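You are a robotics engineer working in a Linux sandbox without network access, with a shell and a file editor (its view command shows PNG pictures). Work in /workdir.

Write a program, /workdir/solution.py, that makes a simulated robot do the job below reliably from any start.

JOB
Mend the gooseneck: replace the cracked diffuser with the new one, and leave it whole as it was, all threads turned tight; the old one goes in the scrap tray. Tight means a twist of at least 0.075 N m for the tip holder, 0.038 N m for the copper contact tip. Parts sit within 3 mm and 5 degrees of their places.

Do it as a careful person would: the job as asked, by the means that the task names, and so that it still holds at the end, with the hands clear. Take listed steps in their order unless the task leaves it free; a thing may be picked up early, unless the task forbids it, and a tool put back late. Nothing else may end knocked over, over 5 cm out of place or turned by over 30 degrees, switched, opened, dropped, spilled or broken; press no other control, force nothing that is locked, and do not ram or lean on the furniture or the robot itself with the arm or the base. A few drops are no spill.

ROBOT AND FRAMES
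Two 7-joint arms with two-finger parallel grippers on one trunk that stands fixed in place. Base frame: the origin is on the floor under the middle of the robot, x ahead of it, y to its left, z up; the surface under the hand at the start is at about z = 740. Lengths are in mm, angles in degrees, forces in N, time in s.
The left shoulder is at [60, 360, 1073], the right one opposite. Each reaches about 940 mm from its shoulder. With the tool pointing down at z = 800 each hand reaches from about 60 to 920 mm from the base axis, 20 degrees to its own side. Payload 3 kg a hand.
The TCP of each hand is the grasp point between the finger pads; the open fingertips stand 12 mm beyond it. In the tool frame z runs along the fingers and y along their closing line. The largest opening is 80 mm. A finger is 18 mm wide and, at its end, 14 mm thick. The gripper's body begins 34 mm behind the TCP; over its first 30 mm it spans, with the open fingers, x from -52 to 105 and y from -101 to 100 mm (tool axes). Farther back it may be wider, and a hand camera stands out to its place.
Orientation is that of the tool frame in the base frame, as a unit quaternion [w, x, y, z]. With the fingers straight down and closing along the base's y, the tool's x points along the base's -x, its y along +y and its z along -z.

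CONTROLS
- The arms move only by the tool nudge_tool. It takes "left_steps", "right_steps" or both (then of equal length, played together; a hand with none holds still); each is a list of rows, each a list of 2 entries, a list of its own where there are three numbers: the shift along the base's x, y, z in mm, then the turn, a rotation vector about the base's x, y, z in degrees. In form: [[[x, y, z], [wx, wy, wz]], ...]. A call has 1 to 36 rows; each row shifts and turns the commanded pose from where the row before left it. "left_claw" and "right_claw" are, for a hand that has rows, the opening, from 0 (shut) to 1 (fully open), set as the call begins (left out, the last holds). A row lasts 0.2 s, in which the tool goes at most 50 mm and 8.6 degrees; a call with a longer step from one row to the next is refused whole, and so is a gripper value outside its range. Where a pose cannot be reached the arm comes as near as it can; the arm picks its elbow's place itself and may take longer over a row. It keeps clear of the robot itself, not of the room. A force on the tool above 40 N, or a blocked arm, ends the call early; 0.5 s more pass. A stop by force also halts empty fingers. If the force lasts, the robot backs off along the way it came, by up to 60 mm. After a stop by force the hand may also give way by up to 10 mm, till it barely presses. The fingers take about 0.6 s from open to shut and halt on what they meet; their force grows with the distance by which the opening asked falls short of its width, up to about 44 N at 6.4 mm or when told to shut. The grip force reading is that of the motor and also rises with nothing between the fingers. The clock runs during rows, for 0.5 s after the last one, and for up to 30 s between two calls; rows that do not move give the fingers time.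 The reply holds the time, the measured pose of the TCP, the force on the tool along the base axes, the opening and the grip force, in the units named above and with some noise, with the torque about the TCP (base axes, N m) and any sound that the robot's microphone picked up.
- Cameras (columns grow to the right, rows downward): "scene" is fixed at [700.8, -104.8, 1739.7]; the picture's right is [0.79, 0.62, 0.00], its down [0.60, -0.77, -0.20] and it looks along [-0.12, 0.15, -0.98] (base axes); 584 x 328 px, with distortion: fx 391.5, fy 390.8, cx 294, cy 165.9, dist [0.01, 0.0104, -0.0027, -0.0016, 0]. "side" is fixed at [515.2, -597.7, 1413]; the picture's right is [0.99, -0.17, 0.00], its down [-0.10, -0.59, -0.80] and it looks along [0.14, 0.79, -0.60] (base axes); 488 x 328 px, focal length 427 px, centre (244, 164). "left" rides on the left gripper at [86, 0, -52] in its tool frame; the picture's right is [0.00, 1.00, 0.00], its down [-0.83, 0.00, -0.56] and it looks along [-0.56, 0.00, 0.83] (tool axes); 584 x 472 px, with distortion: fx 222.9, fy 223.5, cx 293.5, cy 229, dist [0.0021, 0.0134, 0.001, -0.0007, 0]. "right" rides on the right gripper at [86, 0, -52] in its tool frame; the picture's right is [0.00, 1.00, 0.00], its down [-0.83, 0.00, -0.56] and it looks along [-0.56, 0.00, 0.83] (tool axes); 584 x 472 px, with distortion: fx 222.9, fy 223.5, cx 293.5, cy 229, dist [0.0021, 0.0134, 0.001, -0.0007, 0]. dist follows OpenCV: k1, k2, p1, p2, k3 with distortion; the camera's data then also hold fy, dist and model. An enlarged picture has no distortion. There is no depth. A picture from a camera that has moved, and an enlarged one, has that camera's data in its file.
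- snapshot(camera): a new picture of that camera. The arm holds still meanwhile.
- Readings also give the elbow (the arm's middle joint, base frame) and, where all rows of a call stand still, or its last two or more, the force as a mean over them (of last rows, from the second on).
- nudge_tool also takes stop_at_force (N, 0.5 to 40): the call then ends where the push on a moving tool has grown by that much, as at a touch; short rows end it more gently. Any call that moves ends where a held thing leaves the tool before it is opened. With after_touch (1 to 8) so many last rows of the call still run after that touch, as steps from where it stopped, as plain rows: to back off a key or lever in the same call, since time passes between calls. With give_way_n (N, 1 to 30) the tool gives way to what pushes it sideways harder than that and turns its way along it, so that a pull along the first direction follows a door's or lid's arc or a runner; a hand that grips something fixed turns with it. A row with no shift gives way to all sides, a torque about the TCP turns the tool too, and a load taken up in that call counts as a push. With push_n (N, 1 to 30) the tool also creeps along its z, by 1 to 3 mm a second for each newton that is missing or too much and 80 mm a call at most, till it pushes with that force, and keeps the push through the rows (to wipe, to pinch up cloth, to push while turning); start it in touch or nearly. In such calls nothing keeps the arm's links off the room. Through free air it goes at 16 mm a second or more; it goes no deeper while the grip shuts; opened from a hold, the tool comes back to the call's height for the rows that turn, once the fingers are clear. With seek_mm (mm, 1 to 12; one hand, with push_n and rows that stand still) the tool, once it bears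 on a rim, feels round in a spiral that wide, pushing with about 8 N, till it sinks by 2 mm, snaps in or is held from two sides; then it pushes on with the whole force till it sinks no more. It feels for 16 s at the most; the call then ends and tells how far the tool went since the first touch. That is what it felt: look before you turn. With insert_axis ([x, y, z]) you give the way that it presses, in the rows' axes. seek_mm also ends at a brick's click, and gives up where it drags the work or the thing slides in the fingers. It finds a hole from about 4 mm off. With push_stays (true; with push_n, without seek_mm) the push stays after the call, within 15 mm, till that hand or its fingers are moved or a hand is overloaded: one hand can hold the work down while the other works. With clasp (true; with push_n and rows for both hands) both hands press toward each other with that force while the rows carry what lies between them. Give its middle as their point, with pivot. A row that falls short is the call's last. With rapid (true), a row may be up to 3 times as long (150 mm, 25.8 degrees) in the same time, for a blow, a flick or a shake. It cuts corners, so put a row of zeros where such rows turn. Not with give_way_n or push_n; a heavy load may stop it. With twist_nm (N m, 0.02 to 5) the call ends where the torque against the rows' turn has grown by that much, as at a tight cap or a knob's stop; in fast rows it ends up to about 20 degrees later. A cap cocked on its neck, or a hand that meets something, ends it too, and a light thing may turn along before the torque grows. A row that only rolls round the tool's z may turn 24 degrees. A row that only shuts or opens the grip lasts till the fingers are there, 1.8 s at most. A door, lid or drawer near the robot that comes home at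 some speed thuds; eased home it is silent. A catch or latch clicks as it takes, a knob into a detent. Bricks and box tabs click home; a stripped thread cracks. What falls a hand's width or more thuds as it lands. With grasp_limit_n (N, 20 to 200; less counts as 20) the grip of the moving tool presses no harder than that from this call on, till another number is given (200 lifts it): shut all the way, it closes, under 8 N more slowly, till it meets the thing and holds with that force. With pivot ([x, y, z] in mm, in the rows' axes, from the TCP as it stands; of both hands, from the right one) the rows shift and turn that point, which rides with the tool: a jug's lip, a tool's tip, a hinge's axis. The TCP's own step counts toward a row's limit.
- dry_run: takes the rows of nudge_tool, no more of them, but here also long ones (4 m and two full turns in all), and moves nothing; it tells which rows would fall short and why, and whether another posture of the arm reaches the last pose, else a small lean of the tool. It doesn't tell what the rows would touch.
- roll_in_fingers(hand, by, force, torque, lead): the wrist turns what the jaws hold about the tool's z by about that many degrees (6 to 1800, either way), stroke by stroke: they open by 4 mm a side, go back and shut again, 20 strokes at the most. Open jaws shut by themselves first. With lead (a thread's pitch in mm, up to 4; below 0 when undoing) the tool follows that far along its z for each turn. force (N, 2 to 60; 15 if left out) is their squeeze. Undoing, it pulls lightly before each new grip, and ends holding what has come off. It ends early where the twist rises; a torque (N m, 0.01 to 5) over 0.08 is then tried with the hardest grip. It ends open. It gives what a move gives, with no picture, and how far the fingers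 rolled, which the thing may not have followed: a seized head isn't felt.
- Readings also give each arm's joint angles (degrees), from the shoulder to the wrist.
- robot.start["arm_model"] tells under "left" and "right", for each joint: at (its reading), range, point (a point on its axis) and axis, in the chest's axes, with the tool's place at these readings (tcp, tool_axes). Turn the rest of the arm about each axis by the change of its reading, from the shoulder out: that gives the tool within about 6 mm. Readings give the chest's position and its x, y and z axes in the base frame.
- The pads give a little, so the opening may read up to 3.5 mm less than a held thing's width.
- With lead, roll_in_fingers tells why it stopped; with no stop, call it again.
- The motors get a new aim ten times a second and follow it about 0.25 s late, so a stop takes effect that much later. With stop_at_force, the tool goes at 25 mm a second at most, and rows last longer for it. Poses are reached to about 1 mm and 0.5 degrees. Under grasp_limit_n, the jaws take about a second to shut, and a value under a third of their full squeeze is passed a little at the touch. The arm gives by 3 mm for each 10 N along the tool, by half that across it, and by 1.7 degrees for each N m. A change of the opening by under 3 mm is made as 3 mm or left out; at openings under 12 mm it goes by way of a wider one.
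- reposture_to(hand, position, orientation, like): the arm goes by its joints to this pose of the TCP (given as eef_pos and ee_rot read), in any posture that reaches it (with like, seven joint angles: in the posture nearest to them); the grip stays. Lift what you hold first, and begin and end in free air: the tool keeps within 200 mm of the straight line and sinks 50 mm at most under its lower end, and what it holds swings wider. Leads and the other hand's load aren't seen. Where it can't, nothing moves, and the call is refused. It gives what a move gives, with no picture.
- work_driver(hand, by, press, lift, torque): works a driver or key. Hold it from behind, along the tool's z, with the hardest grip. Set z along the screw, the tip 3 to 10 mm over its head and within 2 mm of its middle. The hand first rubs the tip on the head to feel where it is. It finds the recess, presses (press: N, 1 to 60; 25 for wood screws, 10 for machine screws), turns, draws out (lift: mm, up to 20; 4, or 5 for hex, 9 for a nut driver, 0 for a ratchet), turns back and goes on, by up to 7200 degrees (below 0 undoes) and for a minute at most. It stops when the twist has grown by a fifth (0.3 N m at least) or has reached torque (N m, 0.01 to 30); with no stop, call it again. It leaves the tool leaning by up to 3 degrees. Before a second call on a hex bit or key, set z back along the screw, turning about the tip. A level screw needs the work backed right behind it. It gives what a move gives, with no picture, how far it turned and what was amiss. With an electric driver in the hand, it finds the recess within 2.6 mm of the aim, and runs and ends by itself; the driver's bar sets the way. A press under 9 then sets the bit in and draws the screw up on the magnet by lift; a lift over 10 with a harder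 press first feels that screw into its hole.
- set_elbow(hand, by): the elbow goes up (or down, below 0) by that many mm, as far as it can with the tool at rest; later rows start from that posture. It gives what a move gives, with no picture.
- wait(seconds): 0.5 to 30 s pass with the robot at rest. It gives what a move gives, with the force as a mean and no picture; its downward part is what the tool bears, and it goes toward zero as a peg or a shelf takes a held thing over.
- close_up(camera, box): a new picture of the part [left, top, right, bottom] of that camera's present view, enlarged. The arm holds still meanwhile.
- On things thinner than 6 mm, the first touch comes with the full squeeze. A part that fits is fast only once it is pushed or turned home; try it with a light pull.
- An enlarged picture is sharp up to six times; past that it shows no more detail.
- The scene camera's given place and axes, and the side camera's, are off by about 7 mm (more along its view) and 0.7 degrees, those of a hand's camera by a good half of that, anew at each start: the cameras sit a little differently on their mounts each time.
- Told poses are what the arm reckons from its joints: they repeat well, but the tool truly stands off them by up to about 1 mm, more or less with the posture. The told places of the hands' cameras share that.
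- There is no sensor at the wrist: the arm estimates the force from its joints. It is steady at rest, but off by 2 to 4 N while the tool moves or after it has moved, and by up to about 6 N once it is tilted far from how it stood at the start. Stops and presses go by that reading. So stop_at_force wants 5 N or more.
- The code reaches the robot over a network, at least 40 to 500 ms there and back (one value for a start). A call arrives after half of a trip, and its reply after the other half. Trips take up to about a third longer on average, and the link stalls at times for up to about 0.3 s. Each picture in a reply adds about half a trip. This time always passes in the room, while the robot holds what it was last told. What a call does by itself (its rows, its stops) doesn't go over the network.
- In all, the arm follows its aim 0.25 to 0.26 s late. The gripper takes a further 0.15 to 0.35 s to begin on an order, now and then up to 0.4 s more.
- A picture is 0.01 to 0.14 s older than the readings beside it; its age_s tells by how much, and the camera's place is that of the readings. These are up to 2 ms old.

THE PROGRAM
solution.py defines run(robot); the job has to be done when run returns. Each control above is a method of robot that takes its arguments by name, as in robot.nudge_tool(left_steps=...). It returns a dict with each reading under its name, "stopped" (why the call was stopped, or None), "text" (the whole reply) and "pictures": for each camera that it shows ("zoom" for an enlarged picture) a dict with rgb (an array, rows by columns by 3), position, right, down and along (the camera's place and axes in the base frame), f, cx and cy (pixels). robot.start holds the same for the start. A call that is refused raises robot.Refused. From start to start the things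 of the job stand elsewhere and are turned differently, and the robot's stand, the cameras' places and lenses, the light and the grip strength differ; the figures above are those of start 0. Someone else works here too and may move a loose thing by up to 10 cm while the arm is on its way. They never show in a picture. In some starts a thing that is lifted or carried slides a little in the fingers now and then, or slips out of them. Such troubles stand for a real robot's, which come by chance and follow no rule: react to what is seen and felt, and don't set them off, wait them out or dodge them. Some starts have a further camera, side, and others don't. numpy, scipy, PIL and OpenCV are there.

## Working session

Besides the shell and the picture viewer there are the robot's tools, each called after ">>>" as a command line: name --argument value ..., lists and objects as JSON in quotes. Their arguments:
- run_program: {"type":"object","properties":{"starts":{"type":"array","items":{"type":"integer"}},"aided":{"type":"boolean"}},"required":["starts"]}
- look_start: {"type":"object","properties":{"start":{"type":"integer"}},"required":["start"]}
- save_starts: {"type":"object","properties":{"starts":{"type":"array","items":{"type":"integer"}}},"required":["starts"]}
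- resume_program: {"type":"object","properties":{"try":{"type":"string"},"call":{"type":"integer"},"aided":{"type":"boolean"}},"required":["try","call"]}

Start 0 reads:
clock: 0.0
left_eef_pos: [646.5, 228.6, 1155.4]
left_ee_rot: [0.002, 0.0, 1.0, 0.0]
left_force: [0.0, 0.0, 0.0]
left_moment: [0.0, 0.0, 0.0]
left_grip_width: 80.0
left_gripper_force: 0.1
left_joint angles: [7.3, 7.0, 5.7, 97.3, -0.7, 75.6, 13.1]
left_elbow: [178.0, 337.1, 1377.1]
right_eef_pos: [519.4, -201.9, 1178.4]
right_ee_rot: [-0.001, 0.0, 1.0, 0.0]
right_force: [0.0, 0.0, 0.0]
right_moment: [0.0, 0.0, 0.0]
right_grip_width: 80.0
right_gripper_force: 0.0
right_joint angles: [10.3, -13.8, 7.8, 117.9, 2.0, 75.9, 17.4]
right_elbow: [62.1, -347.9, 1398.9]
chest position: [-0.1, 0.2, 1072.9]
chest axes: [[1.0, 0.0004, 0.0], [-0.0004, 1.0, 0.0], [0.0, 0.0, 1.0]]
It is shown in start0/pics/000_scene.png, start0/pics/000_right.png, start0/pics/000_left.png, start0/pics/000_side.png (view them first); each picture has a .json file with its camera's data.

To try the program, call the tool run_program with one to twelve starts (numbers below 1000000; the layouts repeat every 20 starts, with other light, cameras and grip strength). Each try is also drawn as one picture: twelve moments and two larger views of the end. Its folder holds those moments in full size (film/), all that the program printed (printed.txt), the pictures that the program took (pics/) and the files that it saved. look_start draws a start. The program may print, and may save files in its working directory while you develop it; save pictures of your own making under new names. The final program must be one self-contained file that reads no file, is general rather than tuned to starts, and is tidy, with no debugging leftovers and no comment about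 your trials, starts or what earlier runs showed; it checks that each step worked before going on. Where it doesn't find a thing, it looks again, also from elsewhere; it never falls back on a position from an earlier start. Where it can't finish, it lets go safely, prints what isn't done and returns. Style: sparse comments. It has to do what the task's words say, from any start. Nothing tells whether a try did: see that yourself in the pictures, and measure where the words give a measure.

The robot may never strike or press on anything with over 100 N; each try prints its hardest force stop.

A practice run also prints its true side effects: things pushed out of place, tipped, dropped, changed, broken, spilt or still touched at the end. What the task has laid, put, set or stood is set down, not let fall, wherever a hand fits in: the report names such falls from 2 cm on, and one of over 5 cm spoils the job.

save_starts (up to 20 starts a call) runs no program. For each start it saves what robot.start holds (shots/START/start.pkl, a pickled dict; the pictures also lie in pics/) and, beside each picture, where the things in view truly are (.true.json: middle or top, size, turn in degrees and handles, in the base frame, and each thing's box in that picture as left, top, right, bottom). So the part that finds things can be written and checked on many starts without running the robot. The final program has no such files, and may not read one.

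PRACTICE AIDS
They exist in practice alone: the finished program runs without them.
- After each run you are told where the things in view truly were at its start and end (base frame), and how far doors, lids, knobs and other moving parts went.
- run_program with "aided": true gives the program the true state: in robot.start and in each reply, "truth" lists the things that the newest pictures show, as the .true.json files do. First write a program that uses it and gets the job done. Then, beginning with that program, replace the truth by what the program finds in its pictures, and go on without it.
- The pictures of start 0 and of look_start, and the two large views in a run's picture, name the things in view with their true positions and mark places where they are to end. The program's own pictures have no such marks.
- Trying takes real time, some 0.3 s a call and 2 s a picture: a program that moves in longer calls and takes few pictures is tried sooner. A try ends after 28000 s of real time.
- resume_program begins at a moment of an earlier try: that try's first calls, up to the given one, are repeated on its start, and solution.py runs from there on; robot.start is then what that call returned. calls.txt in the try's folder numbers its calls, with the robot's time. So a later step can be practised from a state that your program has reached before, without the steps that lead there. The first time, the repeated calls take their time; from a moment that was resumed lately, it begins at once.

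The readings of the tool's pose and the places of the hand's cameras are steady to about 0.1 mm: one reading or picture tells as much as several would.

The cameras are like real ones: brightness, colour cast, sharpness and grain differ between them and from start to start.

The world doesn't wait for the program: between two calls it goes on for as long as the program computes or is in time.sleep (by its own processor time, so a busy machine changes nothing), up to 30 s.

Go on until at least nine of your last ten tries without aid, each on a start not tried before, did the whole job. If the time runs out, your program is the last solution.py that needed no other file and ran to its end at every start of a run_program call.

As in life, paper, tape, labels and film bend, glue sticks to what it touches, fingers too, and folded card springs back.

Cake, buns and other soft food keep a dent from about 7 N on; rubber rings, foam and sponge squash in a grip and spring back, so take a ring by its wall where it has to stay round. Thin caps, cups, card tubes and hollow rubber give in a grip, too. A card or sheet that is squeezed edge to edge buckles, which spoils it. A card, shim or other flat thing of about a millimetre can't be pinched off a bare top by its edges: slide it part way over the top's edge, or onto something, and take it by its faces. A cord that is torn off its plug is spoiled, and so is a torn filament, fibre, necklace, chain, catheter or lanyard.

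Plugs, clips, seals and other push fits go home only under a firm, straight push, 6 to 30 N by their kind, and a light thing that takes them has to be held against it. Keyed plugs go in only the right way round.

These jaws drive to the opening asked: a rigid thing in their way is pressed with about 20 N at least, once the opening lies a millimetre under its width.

```bash
cd /workdir; ls -laR . | head -60; cat start0/pics/*.json
```

```text
.:
total 16
drwxr-xr-x  4 agent agent 4096 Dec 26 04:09 .
drwxr-xr-x 22 root  root  4096 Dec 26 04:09 ..
drwxr-xr-x  2 agent agent 4096 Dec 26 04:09 pics
drwxr-xr-x  3 agent agent 4096 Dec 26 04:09 start0

./pics:
total 8
drwxr-xr-x 2 agent agent 4096 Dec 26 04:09 .
drwxr-xr-x 4 agent agent 4096 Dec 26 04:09 ..

./start0:
total 12
drwxr-xr-x 3 agent agent 4096 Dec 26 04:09 .
drwxr-xr-x 4 agent agent 4096 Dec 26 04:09 ..
drwxr-xr-x 2 agent agent 4096 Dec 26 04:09 pics

./start0/pics:
total 1192
drwxr-xr-x 2 agent agent   4096 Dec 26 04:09 .
drwxr-xr-x 3 agent agent   4096 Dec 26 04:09 ..
-rw-r--r-- 1 agent agent    269 Jan  1  1970 000_left.json
-rw-r--r-- 1 agent agent 341210 Jan  1  1970 000_left.png
-rw-r--r-- 1 agent agent    271 Jan  1  1970 000_right.json
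-rw-r--r-- 1 agent agent 348924 Jan  1  1970 000_right.png
-rw-r--r-- 1 agent agent    271 Jan  1  1970 000_scene.json
-rw-r--r-- 1 agent agent 246408 Jan  1  1970 000_scene.png
-rw-r--r-- 1 agent agent    197 Jan  1  1970 000_side.json
-rw-r--r-- 1 agent agent 248545 Jan  1  1970 000_side.png
{"position": [559.3, 229.2, 1207.0], "right": [-0.001, 1.0, 0.0012], "down": [0.8254, 0.0001, 0.5645], "along": [0.5645, 0.0015, -0.8254], "f": 222.9, "cx": 293.5, "cy": 229.0, "fy": 223.5, "dist": [0.0021, 0.0134, 0.001, -0.0007, 0], "model": "radial", "age_s": 0.025}{"position": [433.5, -202.0, 1230.6], "right": [-0.0001, 1.0, 0.002], "down": [0.8276, -0.0011, 0.5613], "along": [0.5613, 0.0017, -0.8276], "f": 222.9, "cx": 293.5, "cy": 229.0, "fy": 223.5, "dist": [0.0021, 0.0134, 0.001, -0.0007, 0], "model": "radial", "age_s": 0.049}{"position": [700.8, -104.8, 1739.7], "right": [0.7884, 0.6152, 0.0], "down": [0.6033, -0.7731, -0.1958], "along": [-0.1204, 0.1543, -0.9807], "f": 391.5, "cx": 294.0, "cy": 165.9, "fy": 390.8, "dist": [0.01, 0.0104, -0.0027, -0.0016, 0], "model": "radial", "age_s": 0.1}{"position": [515.2, -597.7, 1413.0], "right": [0.9851, -0.1719, 0.0], "down": [-0.1033, -0.5917, -0.7995], "along": [0.1375, 0.7876, -0.6007], "f": 427.3, "cx": 244.0, "cy": 164.0, "age_s": 0.054}
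```

View /workdir/start0/pics/000_scene.png

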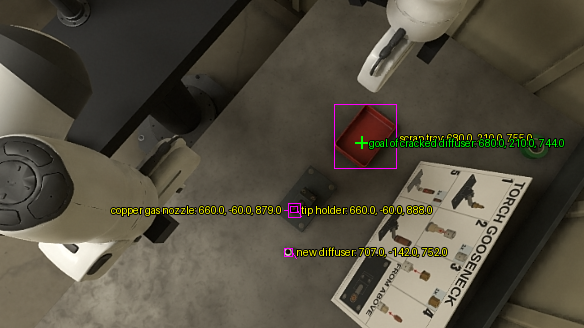

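View /workdir/start0/pics/000_right.png

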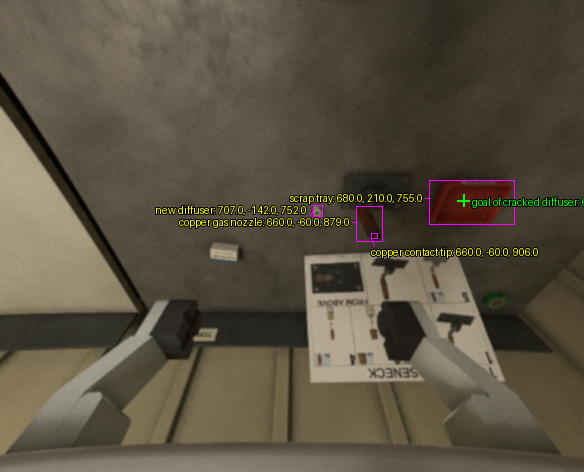

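View /workdir/start0/pics/000_left.png

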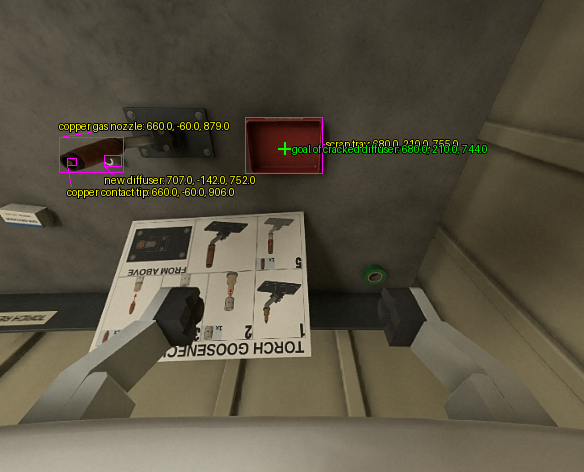

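View /workdir/start0/pics/000_side.png

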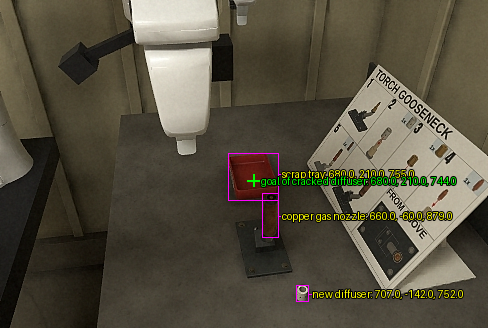

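>>> save_starts --starts '[0,1,2,3,4,5,6,7,8,9,10,11,12,13,14,15,16,17,18,19]'

```text
shots/0: start.pkl, pics/000_scene.true.json, pics/000_right.true.json, pics/000_left.true.json, pics/000_side.true.json
shots/1: start.pkl, pics/000_scene.true.json, pics/000_right.true.json, pics/000_left.true.json, pics/000_side.true.json
shots/2: start.pkl, pics/000_scene.true.json, pics/000_right.true.json, pics/000_left.true.json, pics/000_side.true.json
shots/3: start.pkl, pics/000_scene.true.json, pics/000_right.true.json, pics/000_left.true.json, pics/000_side.true.json
shots/4: start.pkl, pics/000_scene.true.json, pics/000_right.true.json, pics/000_left.true.json, pics/000_side.true.json
shots/5: start.pkl, pics/000_scene.true.json, pics/000_right.true.json, pics/000_left.true.json, pics/000_side.true.json
shots/6: start.pkl, pics/000_scene.true.json, pics/000_right.true.json, pics/000_left.true.json, pics/000_side.true.json
shots/7: start.pkl, pics/000_scene.true.json, pics/000_right.true.json, pics/000_left.true.json, pics/000_side.true.json
shots/8: start.pkl, pics/000_scene.true.json, pics/000_right.true.json, pics/000_left.true.json, pics/000_side.true.json
shots/9: start.pkl, pics/000_scene.true.json, pics/000_right.true.json, pics/000_left.true.json, pics/000_side.true.json
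shots/10: start.pkl, pics/000_scene.true.json, pics/000_right.true.json, pics/000_left.true.json, pics/000_side.true.json
shots/11: start.pkl, pics/000_scene.true.json, pics/000_right.true.json, pics/000_left.true.json, pics/000_side.true.json
shots/12: start.pkl, pics/000_scene.true.json, pics/000_right.true.json, pics/000_left.true.json, pics/000_side.true.json
shots/13: start.pkl, pics/000_scene.true.json, pics/000_right.true.json, pics/000_left.true.json, pics/000_side.true.json
shots/14: start.pkl, pics/000_scene.true.json, pics/000_right.true.json, pics/000_left.true.json, pics/000_side.true.json
shots/15: start.pkl, pics/000_scene.true.json, pics/000_right.true.json, pics/000_left.true.json, pics/000_side.true.json
shots/16: start.pkl, pics/000_scene.true.json, pics/000_right.true.json, pics/000_left.true.json, pics/000_side.true.json
shots/17: start.pkl, pics/000_scene.true.json, pics/000_right.true.json, pics/000_left.true.json, pics/000_side.true.json
shots/18: start.pkl, pics/000_scene.true.json, pics/000_right.true.json, pics/000_left.true.json, pics/000_side.true.json
shots/19: start.pkl, pics/000_scene.true.json, pics/000_right.true.json, pics/000_left.true.json, pics/000_side.true.json
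```

```bash
cd /workdir; ls -R shots | head -40; nproc; free -g; python3 -c "import cv2, scipy, numpy; print(cv2.__version__, scipy.__version__, numpy.__version__)"; pip list 2>/dev/null
```

```text
shots:
0
1
10
11
12
13
14
15
16
17
18
19
2
3
4
5
6
7
8
9

shots/0:
pics
start.pkl

shots/0/pics:
000_left.json
000_left.png
000_left.true.json
000_right.json
000_right.png
000_right.true.json
000_scene.json
000_scene.png
000_scene.true.json
000_side.json
000_side.png
000_side.true.json

2
               total        used        free      shared  buff/cache   available
Mem:               3           0           3           0           0           3
Swap:              0           0           0
4.12.0 1.16.1 2.3.5
```

```bash
cd /workdir; for c in scene right left side; do cat shots/0/pics/000_$c.true.json; echo; done; python3 -c "
import pickle
d=pickle.load(open('shots/0/start.pkl','rb'))
for k,v in d.items():
    if k=='pictures':
        for c,p in v.items(): print(c,{a:(b if a!='rgb' else b.shape) for a,b in p.items()})
    else: print(k,v)
"
```

```text
{"time_s": 0.0, "things": [{"name": "new diffuser", "centre": [707.0, -142.0, 752.0], "size": [19.0, 19.0, 24.0], "yaw": 175.0, "tilt": 0, "foot_top_z": [740.0, 763.0], "box": [284, 248, 292, 256]}, {"name": "tip holder", "centre": [660.0, -60.0, 888.0], "size": [18.0, 18.0, 18.0], "yaw": -90.0, "tilt": 0, "foot_top_z": [879.0, 897.0], "box": [290, 206, 297, 212]}, {"name": "copper contact tip", "centre": [660.0, -60.0, 906.0], "size": [10.0, 10.0, 29.0], "yaw": -90.0, "tilt": 0, "foot_top_z": [891.0, 920.0]}, {"name": "copper gas nozzle", "centre": [660.0, -60.0, 879.0], "size": [26.0, 26.0, 84.0], "yaw": -90.0, "tilt": 0, "foot_top_z": [837.0, 921.0], "box": [288, 203, 300, 217]}, {"name": "scrap tray inside", "top":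 [680.0, 210.0, 744.0], "size": [124.0, 84.0], "yaw": -90.0}, {"name": "scrap tray", "centre": [680.0, 210.0, 755.0], "size": [140.0, 100.0, 30.0], "yaw": -90.0, "tilt": 0, "foot_top_z": [740.0, 770.0], "box": [334, 104, 396, 168]}]}
{"time_s": 0.0, "things": [{"name": "new diffuser", "centre": [707.0, -142.0, 752.0], "size": [19.0, 19.0, 24.0], "yaw": 175.0, "tilt": 0, "foot_top_z": [740.0, 763.0], "box": [313, 205, 322, 216]}, {"name": "tip holder", "centre": [660.0, -60.0, 888.0], "size": [18.0, 18.0, 18.0], "yaw": -90.0, "tilt": 0, "foot_top_z": [879.0, 897.0]}, {"name": "copper contact tip", "centre": [660.0, -60.0, 906.0], "size": [10.0, 10.0, 29.0], "yaw": -90.0, "tilt": 0, "foot_top_z": [891.0, 920.0], "box": [371, 233, 377, 238]}, {"name": "copper gas nozzle", "centre": [660.0, -60.0, 879.0], "size": [26.0, 26.0, 84.0], "yaw": -90.0, "tilt": 0, "foot_top_z": [837.0, 921.0], "box": [356, 206, 382, 241]}, {"name": "scrap tray inside", "top": [680.0, 210.0, 744.0], "size": [124.0, 84.0], "yaw": -90.0}, {"name": "scrap tray", "centre": [680.0, 210.0, 755.0], "size": [140.0, 100.0, 30.0], "yaw": -90.0, "tilt": 0, "foot_top_z": [740.0, 770.0], "box": [429, 180, 514, 224]}]}
{"time_s": 0.0, "things": [{"name": "new diffuser", "centre": [707.0, -142.0, 752.0], "size": [19.0, 19.0, 24.0], "yaw": 175.0, "tilt": 0, "foot_top_z": [740.0, 763.0], "box": [104, 155, 121, 166]}, {"name": "tip holder", "centre": [660.0, -60.0, 888.0], "size": [18.0, 18.0, 18.0], "yaw": -90.0, "tilt": 0, "foot_top_z": [879.0, 897.0]}, {"name": "copper contact tip", "centre": [660.0, -60.0, 906.0], "size": [10.0, 10.0, 29.0], "yaw": -90.0, "tilt": 0, "foot_top_z": [891.0, 920.0], "box": [67, 158, 76, 165]}, {"name": "copper gas nozzle", "centre": [660.0, -60.0, 879.0], "size": [26.0, 26.0, 84.0],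 "yaw": -90.0, "tilt": 0, "foot_top_z": [837.0, 921.0], "box": [59, 137, 123, 172]}, {"name": "scrap tray inside", "top": [680.0, 210.0, 744.0], "size": [124.0, 84.0], "yaw": -90.0}, {"name": "scrap tray", "centre": [680.0, 210.0, 755.0], "size": [140.0, 100.0, 30.0], "yaw": -90.0, "tilt": 0, "foot_top_z": [740.0, 770.0], "box": [245, 117, 322, 173]}]}
{"time_s": 0.0, "things": [{"name": "new diffuser", "centre": [707.0, -142.0, 752.0], "size": [19.0, 19.0, 24.0], "yaw": 175.0, "tilt": 0, "foot_top_z": [740.0, 763.0], "box": [296, 285, 308, 301]}, {"name": "tip holder", "centre": [660.0, -60.0, 888.0], "size": [18.0, 18.0, 18.0], "yaw": -90.0, "tilt": 0, "foot_top_z": [879.0, 897.0]}, {"name": "copper contact tip", "centre": [660.0, -60.0, 906.0], "size": [10.0, 10.0, 29.0], "yaw": -90.0, "tilt": 0, "foot_top_z": [891.0, 920.0]}, {"name": "copper gas nozzle", "centre": [660.0, -60.0, 879.0], "size": [26.0, 26.0, 84.0], "yaw": -90.0, "tilt": 0, "foot_top_z": [837.0, 921.0], "box": [262, 193, 278, 237]}, {"name": "scrap tray inside", "top": [680.0, 210.0, 744.0], "size": [124.0, 84.0], "yaw": -90.0}, {"name": "scrap tray", "centre": [680.0, 210.0, 755.0], "size": [140.0, 100.0, 30.0], "yaw": -90.0, "tilt": 0, "foot_top_z": [740.0, 770.0], "box": [228, 153, 278, 200]}]}
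stopped None
text clock: 0.0
left_eef_pos: [646.5, 228.6, 1155.4]
left_ee_rot: [0.002, 0.0, 1.0, 0.0]
left_force: [0.0, 0.0, 0.0]
left_moment: [0.0, 0.0, 0.0]
left_grip_width: 80.0
left_gripper_force: 0.1
left_joint angles: [7.3, 7.0, 5.7, 97.3, -0.7, 75.6, 13.1]
left_elbow: [178.0, 337.1, 1377.1]
right_eef_pos: [519.4, -201.9, 1178.4]
right_ee_rot: [-0.001, 0.0, 1.0, 0.0]
right_force: [0.0, 0.0, 0.0]
right_moment: [0.0, 0.0, 0.0]
right_grip_width: 80.0
right_gripper_force: 0.0
right_joint angles: [10.3, -13.8, 7.8, 117.9, 2.0, 75.9, 17.4]
right_elbow: [62.1, -347.9, 1398.9]
chest position: [-0.1, 0.2, 1072.9]
chest axes: [[1.0, 0.0004, 0.0], [-0.0004, 1.0, 0.0], [0.0, 0.0, 1.0]]
clock 0.0
left_eef_pos [646.5, 228.6, 1155.4]
left_ee_rot [0.002, 0.0, 1.0, 0.0]
left_force [0.0, 0.0, 0.0]
left_moment [0.0, 0.0, 0.0]
left_grip_width 80.0
left_gripper_force 0.1
left_joint angles [7.3, 7.0, 5.7, 97.3, -0.7, 75.6, 13.1]
left_elbow [178.0, 337.1, 1377.1]
right_eef_pos [519.4, -201.9, 1178.4]
right_ee_rot [-0.001, 0.0, 1.0, 0.0]
right_force [0.0, 0.0, 0.0]
right_moment [0.0, 0.0, 0.0]
right_grip_width 80.0
right_gripper_force 0.0
right_joint angles [10.3, -13.8, 7.8, 117.9, 2.0, 75.9, 17.4]
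right_elbow [62.1, -347.9, 1398.9]
chest position [-0.1, 0.2, 1072.9]
chest axes [[1.0, 0.0004, 0.0], [-0.0004, 1.0, 0.0], [0.0, 0.0, 1.0]]
scene {'position': array([ 700.8, -104.8, 1739.7]), 'right': array([0.7884, 0.6152, 0.    ]), 'down': array([ 0.6033, -0.7731, -0.1958]), 'along': array([-0.1204,  0.1543, -0.9807]), 'f': 391.5, 'cx': 294.0, 'cy': 165.9, 'fy': 390.8, 'dist': array([ 0.01  ,  0.0104, -0.0027, -0.0016,  0.    ]), 'model': 'radial', 'age_s': 0.1, 'rgb': (328, 584, 3)}
right {'position': array([ 433.5, -202. , 1230.6]), 'right': array([-1.e-04,  1.e+00,  2.e-03]), 'down': array([ 0.8276, -0.0011,  0.5613]), 'along': array([ 0.5613,  0.0017, -0.8276]), 'f': 222.9, 'cx': 293.5, 'cy': 229.0, 'fy': 223.5, 'dist': array([ 0.0021,  0.0134,  0.001 , -0.0007,  0.    ]), 'model': 'radial', 'age_s': 0.049, 'rgb': (472, 584, 3)}
left {'position': array([ 559.3,  229.2, 1207. ]), 'right': array([-0.001 ,  1.    ,  0.0012]), 'down': array([8.254e-01, 1.000e-04, 5.645e-01]), 'along': array([ 0.5645,  0.0015, -0.8254]), 'f': 222.9, 'cx': 293.5, 'cy': 229.0, 'fy': 223.5, 'dist': array([ 0.0021,  0.0134,  0.001 , -0.0007,  0.    ]), 'model': 'radial', 'age_s': 0.025, 'rgb': (472, 584, 3)}
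side {'position': array([ 515.2, -597.7, 1413. ]), 'right': array([ 0.9851, -0.1719,  0.    ]), 'down': array([-0.1033, -0.5917, -0.7995]), 'along': array([ 0.1375,  0.7876, -0.6007]), 'f': 427.3, 'cx': 244.0, 'cy': 164.0, 'age_s': 0.054, 'rgb': (328, 488, 3)}
arm_model {'left': {'at': [7.33, 7.0, 5.67, 97.29, -0.72, 75.58, 13.15], 'range': [[-164.0, 164.0], [-99.0, 99.0], [-164.0, 164.0], [6.0, 174.0], [-164.0, 164.0], [-33.0, 179.0], [-209.0, 119.0]], 'point': [[60.0, 360.0, 0.0], [60.0, 360.0, 0.0], [98.2, 355.1, 313.6], [178.0, 336.6, 303.6], [560.5, 248.4, 289.0], [560.5, 248.4, 289.0], [646.5, 228.4, 182.3]], 'axis': [[0.0, 0.0, -1.0], [0.1276, 0.9918, 0.0], [-0.1209, 0.0156, -0.9925], [0.2242, 0.9745, -0.012], [-0.9439, 0.2202, 0.2462], [0.2272, 0.9738, 0.0001], [-0.0028, 0.0005, 1.0]], 'slides': [False, False, False, False, False, False, False], 'tcp': [646.7, 228.3, 82.3], 'tool_axes': [[-1.0, -0.0002, -0.0028], [-0.0002, 1.0, -0.0005], [0.0028, -0.0005, -1.0]]}, 'right': {'at': [10.26, -13.82, 7.81, 117.85, 1.97, 75.92, 17.4], 'range': [[-164.0, 164.0], [-99.0, 99.0], [-164.0, 164.0], [6.0, 174.0], [-164.0, 164.0], [-33.0, 179.0], [-209.0, 119.0]], 'point': [[60.0, -360.0, 0.0], [60.0, -360.0, 0.0], [-14.3, -373.4, 306.9], [61.8, -348.3, 326.4], [435.6, -228.5, 312.5], [435.6, -228.5, 312.5], [519.4, -202.1, 205.4]], 'axis': [[0.0, 0.0, 1.0], [-0.1781, 0.984, 0.0], [-0.2351, -0.0425, 0.971], [-0.3062, 0.9514, -0.0324], [0.9254, 0.2895, -0.2444], [-0.2984, 0.9544, 0.0008], [-0.0014, 0.0004, -1.0]], 'slides': [False, False, False, False, False, False, False], 'tcp': [519.3, -202.1, 105.4], 'tool_axes': [[-1.0, 0.0007, 0.0014], [0.0007, 1.0, 0.0004], [-0.0014, 0.0004, -1.0]]}}
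```

```bash
cd /workdir; python3 -c "
import json,glob,pickle
for s in range(20):
    T={}
    for f in glob.glob(f'shots/{s}/pics/*.true.json'):
        d=json.load(open(f))
        if isinstance(d,dict): d=d.get('things',d)
        for t in d: T[t['name']]=t
    d=pickle.load(open(f'shots/{s}/start.pkl','rb'))
    print(s,list(d['pictures']),d['left_eef_pos'],d['right_eef_pos'],d['chest position'])
    for n,t in T.items(): print('   ',{k:v for k,v in t.items() if k!='box'})
" | head -150
```

```text
0 ['scene', 'right', 'left', 'side'] [646.5, 228.6, 1155.4] [519.4, -201.9, 1178.4] [-0.1, 0.2, 1072.9]
    {'name': 'new diffuser', 'centre': [707.0, -142.0, 752.0], 'size': [19.0, 19.0, 24.0], 'yaw': 175.0, 'tilt': 0, 'foot_top_z': [740.0, 763.0]}
    {'name': 'tip holder', 'centre': [660.0, -60.0, 888.0], 'size': [18.0, 18.0, 18.0], 'yaw': -90.0, 'tilt': 0, 'foot_top_z': [879.0, 897.0]}
    {'name': 'copper contact tip', 'centre': [660.0, -60.0, 906.0], 'size': [10.0, 10.0, 29.0], 'yaw': -90.0, 'tilt': 0, 'foot_top_z': [891.0, 920.0]}
    {'name': 'copper gas nozzle', 'centre': [660.0, -60.0, 879.0], 'size': [26.0, 26.0, 84.0], 'yaw': -90.0, 'tilt': 0, 'foot_top_z': [837.0, 921.0]}
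    {'name': 'scrap tray inside', 'top': [680.0, 210.0, 744.0], 'size': [124.0, 84.0], 'yaw': -90.0}
    {'name': 'scrap tray', 'centre': [680.0, 210.0, 755.0], 'size': [140.0, 100.0, 30.0], 'yaw': -90.0, 'tilt': 0, 'foot_top_z': [740.0, 770.0]}
1 ['scene', 'right', 'left', 'side'] [518.1, 113.3, 1117.2] [554.0, -371.2, 1106.7] [-0.0, 0.0, 1073.0]
    {'name': 'new diffuser', 'centre': [685.0, -264.0, 752.0], 'size': [19.0, 19.0, 24.0], 'yaw': 176.0, 'tilt': 0, 'foot_top_z': [740.0, 763.0]}
    {'name': 'copper contact tip', 'centre': [710.0, -160.0, 906.0], 'size': [10.0, 10.0, 29.0], 'yaw': -90.0, 'tilt': 0, 'foot_top_z': [891.0, 920.0]}
    {'name': 'copper gas nozzle', 'centre': [710.0, -160.0, 879.0], 'size': [26.0, 26.0, 84.0], 'yaw': -90.0, 'tilt': 0, 'foot_top_z': [837.0, 921.0]}
    {'name': 'scrap tray inside', 'top': [730.0, 110.0, 744.0], 'size': [124.0, 84.0], 'yaw': -90.0}
    {'name': 'scrap tray', 'centre': [730.0, 110.0, 755.0], 'size': [140.0, 100.0, 30.0], 'yaw': -90.0, 'tilt': 0, 'foot_top_z': [740.0, 770.0]}
2 ['scene', 'right', 'left', 'side'] [507.6, 232.3, 1156.2] [498.5, -278.4, 1150.6] [-0.1, 0.0, 1073.0]
    {'name': 'new diffuser', 'centre': [790.0, -61.0, 752.0], 'size': [19.0, 19.0, 24.0], 'yaw': 135.0, 'tilt': 0, 'foot_top_z': [740.0, 763.0]}
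    {'name': 'copper contact tip', 'centre': [660.0, -60.0, 906.0], 'size': [10.0, 10.0, 29.0], 'yaw': -90.0, 'tilt': 0, 'foot_top_z': [891.0, 920.0]}
    {'name': 'copper gas nozzle', 'centre': [660.0, -60.0, 879.0], 'size': [26.0, 26.0, 84.0], 'yaw': -90.0, 'tilt': 0, 'foot_top_z': [837.0, 921.0]}
    {'name': 'scrap tray inside', 'top': [680.0, 210.0, 744.0], 'size': [124.0, 84.0], 'yaw': -90.0}
    {'name': 'scrap tray', 'centre': [680.0, 210.0, 755.0], 'size': [140.0, 100.0, 30.0], 'yaw': -90.0, 'tilt': 0, 'foot_top_z': [740.0, 770.0]}
3 ['scene', 'right', 'left', 'side'] [516.3, 219.1, 1169.7] [540.6, -230.1, 1138.7] [0.0, 0.1, 1073.0]
    {'name': 'new diffuser', 'centre': [696.0, -172.0, 752.0], 'size': [19.0, 19.0, 24.0], 'yaw': -63.0, 'tilt': 0, 'foot_top_z': [740.0, 763.0]}
    {'name': 'copper contact tip', 'centre': [710.0, -10.0, 906.0], 'size': [10.0, 10.0, 29.0], 'yaw': -90.0, 'tilt': 0, 'foot_top_z': [891.0, 920.0]}
    {'name': 'copper gas nozzle', 'centre': [710.0, -10.0, 879.0], 'size': [26.0, 26.0, 84.0], 'yaw': -90.0, 'tilt': 0, 'foot_top_z': [837.0, 921.0]}
    {'name': 'scrap tray inside', 'top': [730.0, 260.0, 744.0], 'size': [124.0, 84.0], 'yaw': -90.0}
4 ['scene', 'right', 'left', 'side'] [473.6, 214.0, 1196.9] [564.1, -259.0, 1157.3] [-0.1, 0.2, 1073.0]
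    {'name': 'new diffuser', 'centre': [801.0, -158.0, 752.0], 'size': [19.0, 19.0, 24.0], 'yaw': -151.0, 'tilt': 0, 'foot_top_z': [740.0, 763.0]}
    {'name': 'copper contact tip', 'centre': [660.0, -60.0, 906.0], 'size': [10.0, 10.0, 29.0], 'yaw': -90.0, 'tilt': 0, 'foot_top_z': [891.0, 920.0]}
    {'name': 'copper gas nozzle', 'centre': [660.0, -60.0, 879.0], 'size': [26.0, 26.0, 84.0], 'yaw': -90.0, 'tilt': 0, 'foot_top_z': [837.0, 921.0]}
    {'name': 'scrap tray inside', 'top': [680.0, 210.0, 744.0], 'size': [124.0, 84.0], 'yaw': -90.0}
5 ['scene', 'right', 'left', 'side'] [533.7, 265.8, 1157.3] [624.0, -135.8, 1173.9] [0.0, 0.0, 1073.3]
    {'name': 'new diffuser', 'centre': [528.0, 10.0, 752.0], 'size': [19.0, 19.0, 24.0], 'yaw': 157.0, 'tilt': 0, 'foot_top_z': [740.0, 763.0]}
    {'name': 'copper contact tip', 'centre': [660.0, 40.0, 906.0], 'size': [10.0, 10.0, 29.0], 'yaw': -90.0, 'tilt': 0, 'foot_top_z': [891.0, 920.0]}
    {'name': 'copper gas nozzle', 'centre': [660.0, 40.0, 879.0], 'size': [26.0, 26.0, 84.0], 'yaw': -90.0, 'tilt': 0, 'foot_top_z': [837.0, 921.0]}
    {'name': 'scrap tray inside', 'top': [680.0, 310.0, 744.0], 'size': [124.0, 84.0], 'yaw': -90.0}
    {'name': 'scrap tray', 'centre': [680.0, 310.0, 755.0], 'size': [140.0, 100.0, 30.0], 'yaw': -90.0, 'tilt': 0, 'foot_top_z': [740.0, 770.0]}
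6 ['scene', 'right', 'left', 'side'] [648.6, 213.6, 1103.0] [534.5, -287.2, 1183.7] [0.1, 0.0, 1073.2]
    {'name': 'new diffuser', 'centre': [804.0, -120.0, 752.0], 'size': [19.0, 19.0, 24.0], 'yaw': -120.0, 'tilt': 0, 'foot_top_z': [740.0, 763.0]}
    {'name': 'copper contact tip', 'centre': [660.0, -160.0, 906.0], 'size': [10.0, 10.0, 29.0], 'yaw': -90.0, 'tilt': 0, 'foot_top_z': [891.0, 920.0]}
    {'name': 'copper gas nozzle', 'centre': [660.0, -160.0, 879.0], 'size': [26.0, 26.0, 84.0], 'yaw': -90.0, 'tilt': 0, 'foot_top_z': [837.0, 921.0]}
    {'name': 'scrap tray inside', 'top': [680.0, 110.0, 744.0], 'size': [124.0, 84.0], 'yaw': -90.0}
    {'name': 'scrap tray', 'centre': [680.0, 110.0, 755.0], 'size': [140.0, 100.0, 30.0], 'yaw': -90.0, 'tilt': 0, 'foot_top_z': [740.0, 770.0]}
7 ['scene', 'right', 'left', 'side'] [552.5, 246.7, 1177.3] [507.8, -240.0, 1139.2] [-0.0, 0.2, 1073.1]
    {'name': 'new diffuser', 'centre': [710.0, -161.0, 752.0], 'size': [19.0, 19.0, 24.0], 'yaw': 128.0, 'tilt': 0, 'foot_top_z': [740.0, 763.0]}
    {'name': 'copper contact tip', 'centre': [660.0, -60.0, 906.0], 'size': [10.0, 10.0, 29.0], 'yaw': -90.0, 'tilt': 0, 'foot_top_z': [891.0, 920.0]}
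    {'name': 'copper gas nozzle', 'centre': [660.0, -60.0, 879.0], 'size': [26.0, 26.0, 84.0], 'yaw': -90.0, 'tilt': 0, 'foot_top_z': [837.0, 921.0]}
    {'name': 'scrap tray inside', 'top': [680.0, 210.0, 744.0], 'size': [124.0, 84.0], 'yaw': -90.0}
    {'name': 'scrap tray', 'centre': [680.0, 210.0, 755.0], 'size': [140.0, 100.0, 30.0], 'yaw': -90.0, 'tilt': 0, 'foot_top_z': [740.0, 770.0]}
8 ['scene', 'right', 'left', 'side'] [471.6, 225.1, 1174.3] [565.0, -325.5, 1098.3] [-0.1, -0.1, 1073.1]
    {'name': 'new diffuser', 'centre': [805.0, -206.0, 752.0], 'size': [19.0, 19.0, 24.0], 'yaw': 79.0, 'tilt': 0, 'foot_top_z': [740.0, 763.0]}
    {'name': 'copper contact tip', 'centre': [660.0, -60.0, 906.0], 'size': [10.0, 10.0, 29.0], 'yaw': -90.0, 'tilt': 0, 'foot_top_z': [891.0, 920.0]}
    {'name': 'copper gas nozzle', 'centre': [660.0, -60.0, 879.0], 'size': [26.0, 26.0, 84.0], 'yaw': -90.0, 'tilt': 0, 'foot_top_z': [837.0, 921.0]}
    {'name': 'scrap tray inside', 'top': [680.0, 210.0, 744.0], 'size': [124.0, 84.0], 'yaw': -90.0}
    {'name': 'spare parts carton', 'centre': [840.0, -390.0, 755.0], 'size': [70.0, 40.0, 30.0], 'yaw': -98.0, 'tilt': 0, 'foot_top_z': [740.0, 770.0]}
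9 ['scene', 'right', 'left', 'side'] [619.3, 189.7, 1159.9] [522.2, -224.0, 1146.1] [0.2, -0.0, 1072.9]
    {'name': 'new diffuser', 'centre': [531.0, -268.0, 752.0], 'size': [19.0, 19.0, 24.0], 'yaw': 61.0, 'tilt': 0, 'foot_top_z': [740.0, 763.0]}
    {'name': 'copper contact tip', 'centre': [660.0, -60.0, 906.0], 'size': [10.0, 10.0, 29.0], 'yaw': -90.0, 'tilt': 0, 'foot_top_z': [891.0, 920.0]}
    {'name': 'copper gas nozzle', 'centre': [660.0, -60.0, 879.0], 'size': [26.0, 26.0, 84.0], 'yaw': -90.0, 'tilt': 0, 'foot_top_z': [837.0, 921.0]}
    {'name': 'scrap tray inside', 'top': [680.0, 210.0, 744.0], 'size': [124.0, 84.0], 'yaw': -90.0}
    {'name': 'scrap tray', 'centre': [680.0, 210.0, 755.0], 'size': [140.0, 100.0, 30.0], 'yaw': -90.0, 'tilt': 0, 'foot_top_z': [740.0, 770.0]}
10 ['scene', 'right', 'left', 'side'] [478.6, 80.7, 1194.1] [503.0, -289.0, 1202.2] [0.0, 0.1, 1073.1]
    {'name': 'new diffuser', 'centre': [637.0, -243.0, 752.0], 'size': [19.0, 19.0, 24.0], 'yaw': 176.0, 'tilt': 0, 'foot_top_z': [740.0, 763.0]}
    {'name': 'copper contact tip', 'centre': [660.0, -160.0, 906.0], 'size': [10.0, 10.0, 29.0], 'yaw': -90.0, 'tilt': 0, 'foot_top_z': [891.0, 920.0]}
    {'name': 'copper gas nozzle', 'centre': [660.0, -160.0, 879.0], 'size': [26.0, 26.0, 84.0], 'yaw': -90.0, 'tilt': 0, 'foot_top_z': [837.0, 921.0]}
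    {'name': 'scrap tray inside', 'top': [680.0, 110.0, 744.0], 'size': [124.0, 84.0], 'yaw': -90.0}
11 ['scene', 'right', 'left', 'side'] [492.1, 177.8, 1192.3] [529.9, -239.3, 1150.5] [-0.1, 0.1, 1073.1]
    {'name': 'new diffuser', 'centre': [754.0, -219.0, 752.0], 'size': [19.0, 19.0, 24.0], 'yaw': -122.0, 'tilt': 0, 'foot_top_z': [740.0, 763.0]}
    {'name': 'copper gas nozzle', 'centre': [710.0, -10.0, 879.0], 'size': [26.0, 26.0, 84.0], 'yaw': -90.0, 'tilt': 0, 'foot_top_z': [837.0, 921.0]}
    {'name': 'scrap tray inside', 'top': [730.0, 260.0, 744.0], 'size': [124.0, 84.0], 'yaw': -90.0}
12 ['scene', 'right', 'left', 'side'] [601.6, 239.8, 1177.5] [622.9, -229.7, 1187.9] [0.0, 0.1, 1073.1]
    {'name': 'new diffuser', 'centre': [746.0, -130.0, 752.0], 'size': [19.0, 19.0, 24.0], 'yaw': -165.0, 'tilt': 0, 'foot_top_z': [740.0, 763.0]}
    {'name': 'copper contact tip', 'centre': [660.0, -10.0, 906.0], 'size': [10.0, 10.0, 29.0], 'yaw': -90.0, 'tilt': 0, 'foot_top_z': [891.0, 920.0]}
    {'name': 'copper gas nozzle', 'centre': [660.0, -10.0, 879.0], 'size': [26.0, 26.0, 84.0], 'yaw': -90.0, 'tilt': 0, 'foot_top_z': [837.0, 921.0]}
    {'name': 'scrap tray inside', 'top': [680.0, 260.0, 744.0], 'size': [124.0, 84.0], 'yaw': -90.0}
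    {'name': 'scrap tray', 'centre': [680.0, 260.0, 755.0], 'size': [140.0, 100.0, 30.0], 'yaw': -90.0, 'tilt': 0, 'foot_top_z': [740.0, 770.0]}
13 ['scene', 'right', 'left', 'side'] [614.8, 165.5, 1174.5] [527.6, -306.5, 1187.9] [0.1, 0.3, 1072.9]
    {'name': 'new diffuser', 'centre': [498.0, -202.0, 752.0], 'size': [19.0, 19.0, 24.0], 'yaw': 122.0, 'tilt': 0, 'foot_top_z': [740.0, 763.0]}
    {'name': 'copper contact tip', 'centre': [660.0, -60.0, 906.0], 'size': [10.0, 10.0, 29.0], 'yaw': -90.0, 'tilt': 0, 'foot_top_z': [891.0, 920.0]}
    {'name': 'copper gas nozzle', 'centre': [660.0, -60.0, 879.0], 'size': [26.0, 26.0, 84.0], 'yaw': -90.0, 'tilt': 0, 'foot_top_z': [837.0, 921.0]}
    {'name': 'scrap tray inside', 'top': [680.0, 210.0, 744.0], 'size': [124.0, 84.0], 'yaw': -90.0}
    {'name': 'scrap tray', 'centre': [680.0, 210.0, 755.0], 'size': [140.0, 100.0, 30.0], 'yaw': -90.0, 'tilt': 0, 'foot_top_z': [740.0, 770.0]}
14 ['scene', 'right', 'left', 'side'] [577.0, 118.1, 1190.8] [582.9, -317.7, 1131.5] [0.1, 0.1, 1072.8]
    {'name': 'new diffuser', 'centre': [768.0, -255.0, 752.0], 'size': [19.0, 19.0, 24.0], 'yaw': -155.0, 'tilt': 0, 'foot_top_z': [740.0, 763.0]}
    {'name': 'copper contact tip', 'centre': [710.0, -110.0, 906.0], 'size': [10.0, 10.0, 29.0], 'yaw': -90.0, 'tilt': 0, 'foot_top_z': [891.0, 920.0]}
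    {'name': 'copper gas nozzle', 'centre': [710.0, -110.0, 879.0], 'size': [26.0, 26.0, 84.0], 'yaw': -90.0, 'tilt': 0, 'foot_top_z': [837.0, 921.0]}
    {'name': 'scrap tray inside', 'top': [730.0, 160.0, 744.0], 'size': [124.0, 84.0], 'yaw': -90.0}
15 ['scene', 'right', 'left', 'side'] [675.3, 142.6, 1138.3] [537.8, -324.0, 1163.0] [0.0, 0.0, 1072.9]
    {'name': 'new diffuser', 'centre': [714.0, -185.0, 752.0], 'size': [19.0, 19.0, 24.0], 'yaw': -167.0, 'tilt': 0, 'foot_top_z': [740.0, 763.0]}
    {'name': 'copper contact tip', 'centre': [710.0, -110.0, 906.0], 'size': [10.0, 10.0, 29.0], 'yaw': -90.0, 'tilt': 0, 'foot_top_z': [891.0, 920.0]}
    {'name': 'copper gas nozzle', 'centre': [710.0, -110.0, 879.0], 'size': [26.0, 26.0, 84.0], 'yaw': -90.0, 'tilt': 0, 'foot_top_z': [837.0, 921.0]}
    {'name': 'scrap tray inside', 'top': [730.0, 160.0, 744.0], 'size': [124.0, 84.0], 'yaw': -90.0}
    {'name': 'scrap tray', 'centre': [730.0, 160.0, 755.0], 'size': [140.0, 100.0, 30.0], 'yaw': -90.0, 'tilt': 0, 'foot_top_z': [740.0, 770.0]}
    {'name': 'gooseneck leaflet', 'centre': [975.0, 41.0, 873.0], 'size': [420.0, 193.0, 265.0], 'yaw': -85.0, 'tilt': 0, 'foot_top_z': [740.0, 1005.0]}
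16 ['scene', 'right', 'left', 'side'] [662.4, 216.1, 1121.1] [581.1, -312.2, 1147.2] [0.0, 0.1, 1073.1]
    {'name': 'new diffuser', 'centre': [804.0, -94.0, 752.0], 'size': [19.0, 19.0, 24.0], 'yaw': -153.0, 'tilt': 0, 'foot_top_z': [740.0, 763.0]}
    {'name': 'copper contact tip', 'centre': [660.0, -60.0, 906.0], 'size': [10.0, 10.0, 29.0], 'yaw': -90.0, 'tilt': 0, 'foot_top_z': [891.0, 920.0]}
    {'name': 'copper gas nozzle', 'centre': [660.0, -60.0, 879.0], 'size': [26.0, 26.0, 84.0], 'yaw': -90.0, 'tilt': 0, 'foot_top_z': [837.0, 921.0]}
    {'name': 'scrap tray inside', 'top': [680.0, 210.0, 744.0], 'size': [124.0, 84.0], 'yaw': -90.0}
    {'name': 'scrap tray', 'centre': [680.0, 210.0, 755.0], 'size': [140.0, 100.0, 30.0], 'yaw': -90.0, 'tilt': 0, 'foot_top_z': [740.0, 770.0]}
17 ['scene', 'right', 'left', 'side'] [493.6, 222.4, 1195.9] [618.1, -222.3, 1098.1] [0.1, -0.0, 1072.9]
    {'name': 'new diffuser', 'centre': [614.0, -52.0, 752.0], 'size': [19.0, 19.0, 24.0], 'yaw': 121.0, 'tilt': 0, 'foot_top_z': [740.0, 763.0]}
    {'name': 'copper contact tip', 'centre': [660.0, 40.0, 906.0], 'size': [10.0, 10.0, 29.0], 'yaw': -90.0, 'tilt': 0, 'foot_top_z': [891.0, 920.0]}
    {'name': 'copper gas nozzle', 'centre': [660.0, 40.0, 879.0], 'size': [26.0, 26.0, 84.0], 'yaw': -90.0, 'tilt': 0, 'foot_top_z': [837.0, 921.0]}
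    {'name': 'scrap tray inside', 'top': [680.0, 310.0, 744.0], 'size': [124.0, 84.0], 'yaw': -90.0}
    {'name': 'spare parts carton', 'centre': [840.0, -290.0, 755.0], 'size': [70.0, 40.0, 30.0], 'yaw': -98.0, 'tilt': 0, 'foot_top_z': [740.0, 770.0]}
18 ['scene', 'right', 'left', 'side'] [559.8, 203.3, 1178.4] [492.5, -295.2, 1179.7] [-0.2, 0.2, 1072.9]
    {'name': 'new diffuser', 'centre': [745.0, -296.0, 752.0], 'size': [19.0, 19.0, 24.0], 'yaw': 92.0, 'tilt': 0, 'foot_top_z': [740.0, 763.0]}
    {'name': 'copper contact tip', 'centre': [660.0, -60.0, 906.0], 'size': [10.0, 10.0, 29.0], 'yaw': -90.0, 'tilt': 0, 'foot_top_z': [891.0, 920.0]}
    {'name': 'copper gas nozzle', 'centre': [660.0, -60.0, 879.0], 'size': [26.0, 26.0, 84.0], 'yaw': -90.0, 'tilt': 0, 'foot_top_z': [837.0, 921.0]}
    {'name': 'scrap tray inside', 'top': [680.0, 210.0, 744.0], 'size': [124.0, 84.0], 'yaw': -90.0}
    {'name': 'scrap tray', 'centre': [680.0, 210.0, 755.0], 'size': [140.0, 100.0, 30.0], 'yaw': -90.0, 'tilt': 0, 'foot_top_z': [740.0, 770.0]}
19 ['scene', 'right', 'left', 'side'] [453.9, 272.0, 1200.8] [604.6, -194.3, 1194.2] [-0.0, 0.0, 1073.0]
    {'name': 'new diffuser', 'centre': [505.0, -207.0, 752.0], 'size': [19.0, 19.0, 24.0], 'yaw': -76.0, 'tilt': 0, 'foot_top_z': [740.0, 763.0]}
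    {'name': 'copper contact tip', 'centre': [660.0, 40.0, 906.0], 'size': [10.0, 10.0, 29.0], 'yaw': -90.0, 'tilt': 0, 'foot_top_z': [891.0, 920.0]}
    {'name': 'copper gas nozzle', 'centre': [660.0, 40.0, 879.0], 'size': [26.0, 26.0, 84.0], 'yaw': -90.0, 'tilt': 0, 'foot_top_z': [837.0, 921.0]}
    {'name': 'scrap tray inside', 'top': [680.0, 310.0, 744.0], 'size': [124.0, 84.0], 'yaw': -90.0}
```

```bash
cd /workdir; cat > solution.py <<'EOF'
import numpy as np
from PIL import Image
def save(r,name):
    for c,p in r['pictures'].items():
        Image.fromarray(p['rgb']).save(f'{name}_{c}.png')
def run(robot):
    r=robot.close_up(camera='scene',box=[325,150,525,328]); print(r['text']); save(r,'a')
    r=robot.close_up(camera='left',box=[90,205,320,365]); save(r,'b')
    r=robot.close_up(camera='side',box=[300,55,488,295]); save(r,'c')
    r=robot.close_up(camera='side',box=[225,180,325,310]); save(r,'d')
    r=robot.close_up(camera='left',box=[50,90,230,190]); save(r,'e')
    r=robot.close_up(camera='right',box=[290,160,420,250]); save(r,'f')
    r=robot.close_up(camera='scene',box=[270,180,350,270]); save(r,'g')
    print({k:(v if k!='rgb' else v.shape) for k,v in r['pictures']['zoom'].items()})
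EOF
```

```text
(no output)
```

>>> run_program --starts '[0]'

```text
start 0: the program ran to its end; ended at 4 s after 7 calls; force stops 0; side effects: none; picture: runs/002_start0/film.png
truly, at the start (base frame, mm): new diffuser middle [707.0, -142.0, 752.0], turned 175.0 degrees; tip holder middle [660.0, -60.0, 888.0], turned -90.0 degrees; copper contact tip middle [660.0, -60.0, 906.0], turned -90.0 degrees; copper gas nozzle middle [660.0, -60.0, 879.0], turned -90.0 degrees; scrap tray inside top [680.0, 210.0, 744.0], turned -90.0 degrees; scrap tray middle [680.0, 210.0, 755.0], turned -90.0 degrees
truly, at the end (base frame, mm): new diffuser middle [707.0, -142.0, 752.0], turned 175.0 degrees; tip holder middle [660.0, -60.0, 888.0], turned -90.0 degrees; copper contact tip middle [660.0, -60.0, 906.0], turned -90.0 degrees; copper gas nozzle middle [660.0, -60.0, 879.0], turned -90.0 degrees; scrap tray inside top [680.0, 210.0, 744.0], turned -90.0 degrees; scrap tray middle [680.0, 210.0, 755.0], turned -90.0 degrees
1.83 times; it has an f, cx and cy of its own
{'position': array([ 700.8, -104.8, 1739.7]), 'right': array([0.7884, 0.6152, 0.    ]), 'down': array([ 0.6033, -0.7731, -0.1958]), 'along': array([-0.1204,  0.1543, -0.9807]), 'f': 1417.6, 'cx': 233.9, 'cy': -51.2, 'age_s': 0.057, 'rgb': (327, 584, 3)}
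```

```bash
cd /workdir; ls -R runs | head -60; cat runs/002_start0/calls.txt; cat runs/002_start0/printed.txt
```

```text
runs:
002_start0

runs/002_start0:
a_zoom.png
b_zoom.png
c_zoom.png
calls.txt
d_zoom.png
e_zoom.png
f_zoom.png
film
film.png
g_zoom.png
pics
printed.txt
solution.py

runs/002_start0/film:
00_0s.png
01_0s.png
02_0s.png
03_0s.png
04_0s.png
05_0s.png
06_4s.png
07_4s.png
08_4s.png
09_4s.png
10_4s.png
11_4s.png

runs/002_start0/pics:
000_left.json
000_left.png
000_right.json
000_right.png
000_scene.json
000_scene.png
000_side.json
000_side.png
001_zoom.json
001_zoom.png
002_zoom.json
002_zoom.png
003_zoom.json
003_zoom.png
004_zoom.json
004_zoom.png
005_zoom.json
005_zoom.png
006_zoom.json
006_zoom.png
007_zoom.json
007_zoom.png
1 0.2 s close_up
2 0.7 s close_up
3 1.3 s close_up
4 1.8 s close_up
5 2.3 s close_up
6 3.0 s close_up
7 3.6 s close_up
1.83 times; it has an f, cx and cy of its own
{'position': array([ 700.8, -104.8, 1739.7]), 'right': array([0.7884, 0.6152, 0.    ]), 'down': array([ 0.6033, -0.7731, -0.1958]), 'along': array([-0.1204,  0.1543, -0.9807]), 'f': 1417.6, 'cx': 233.9, 'cy': -51.2, 'age_s': 0.057, 'rgb': (327, 584, 3)}
```

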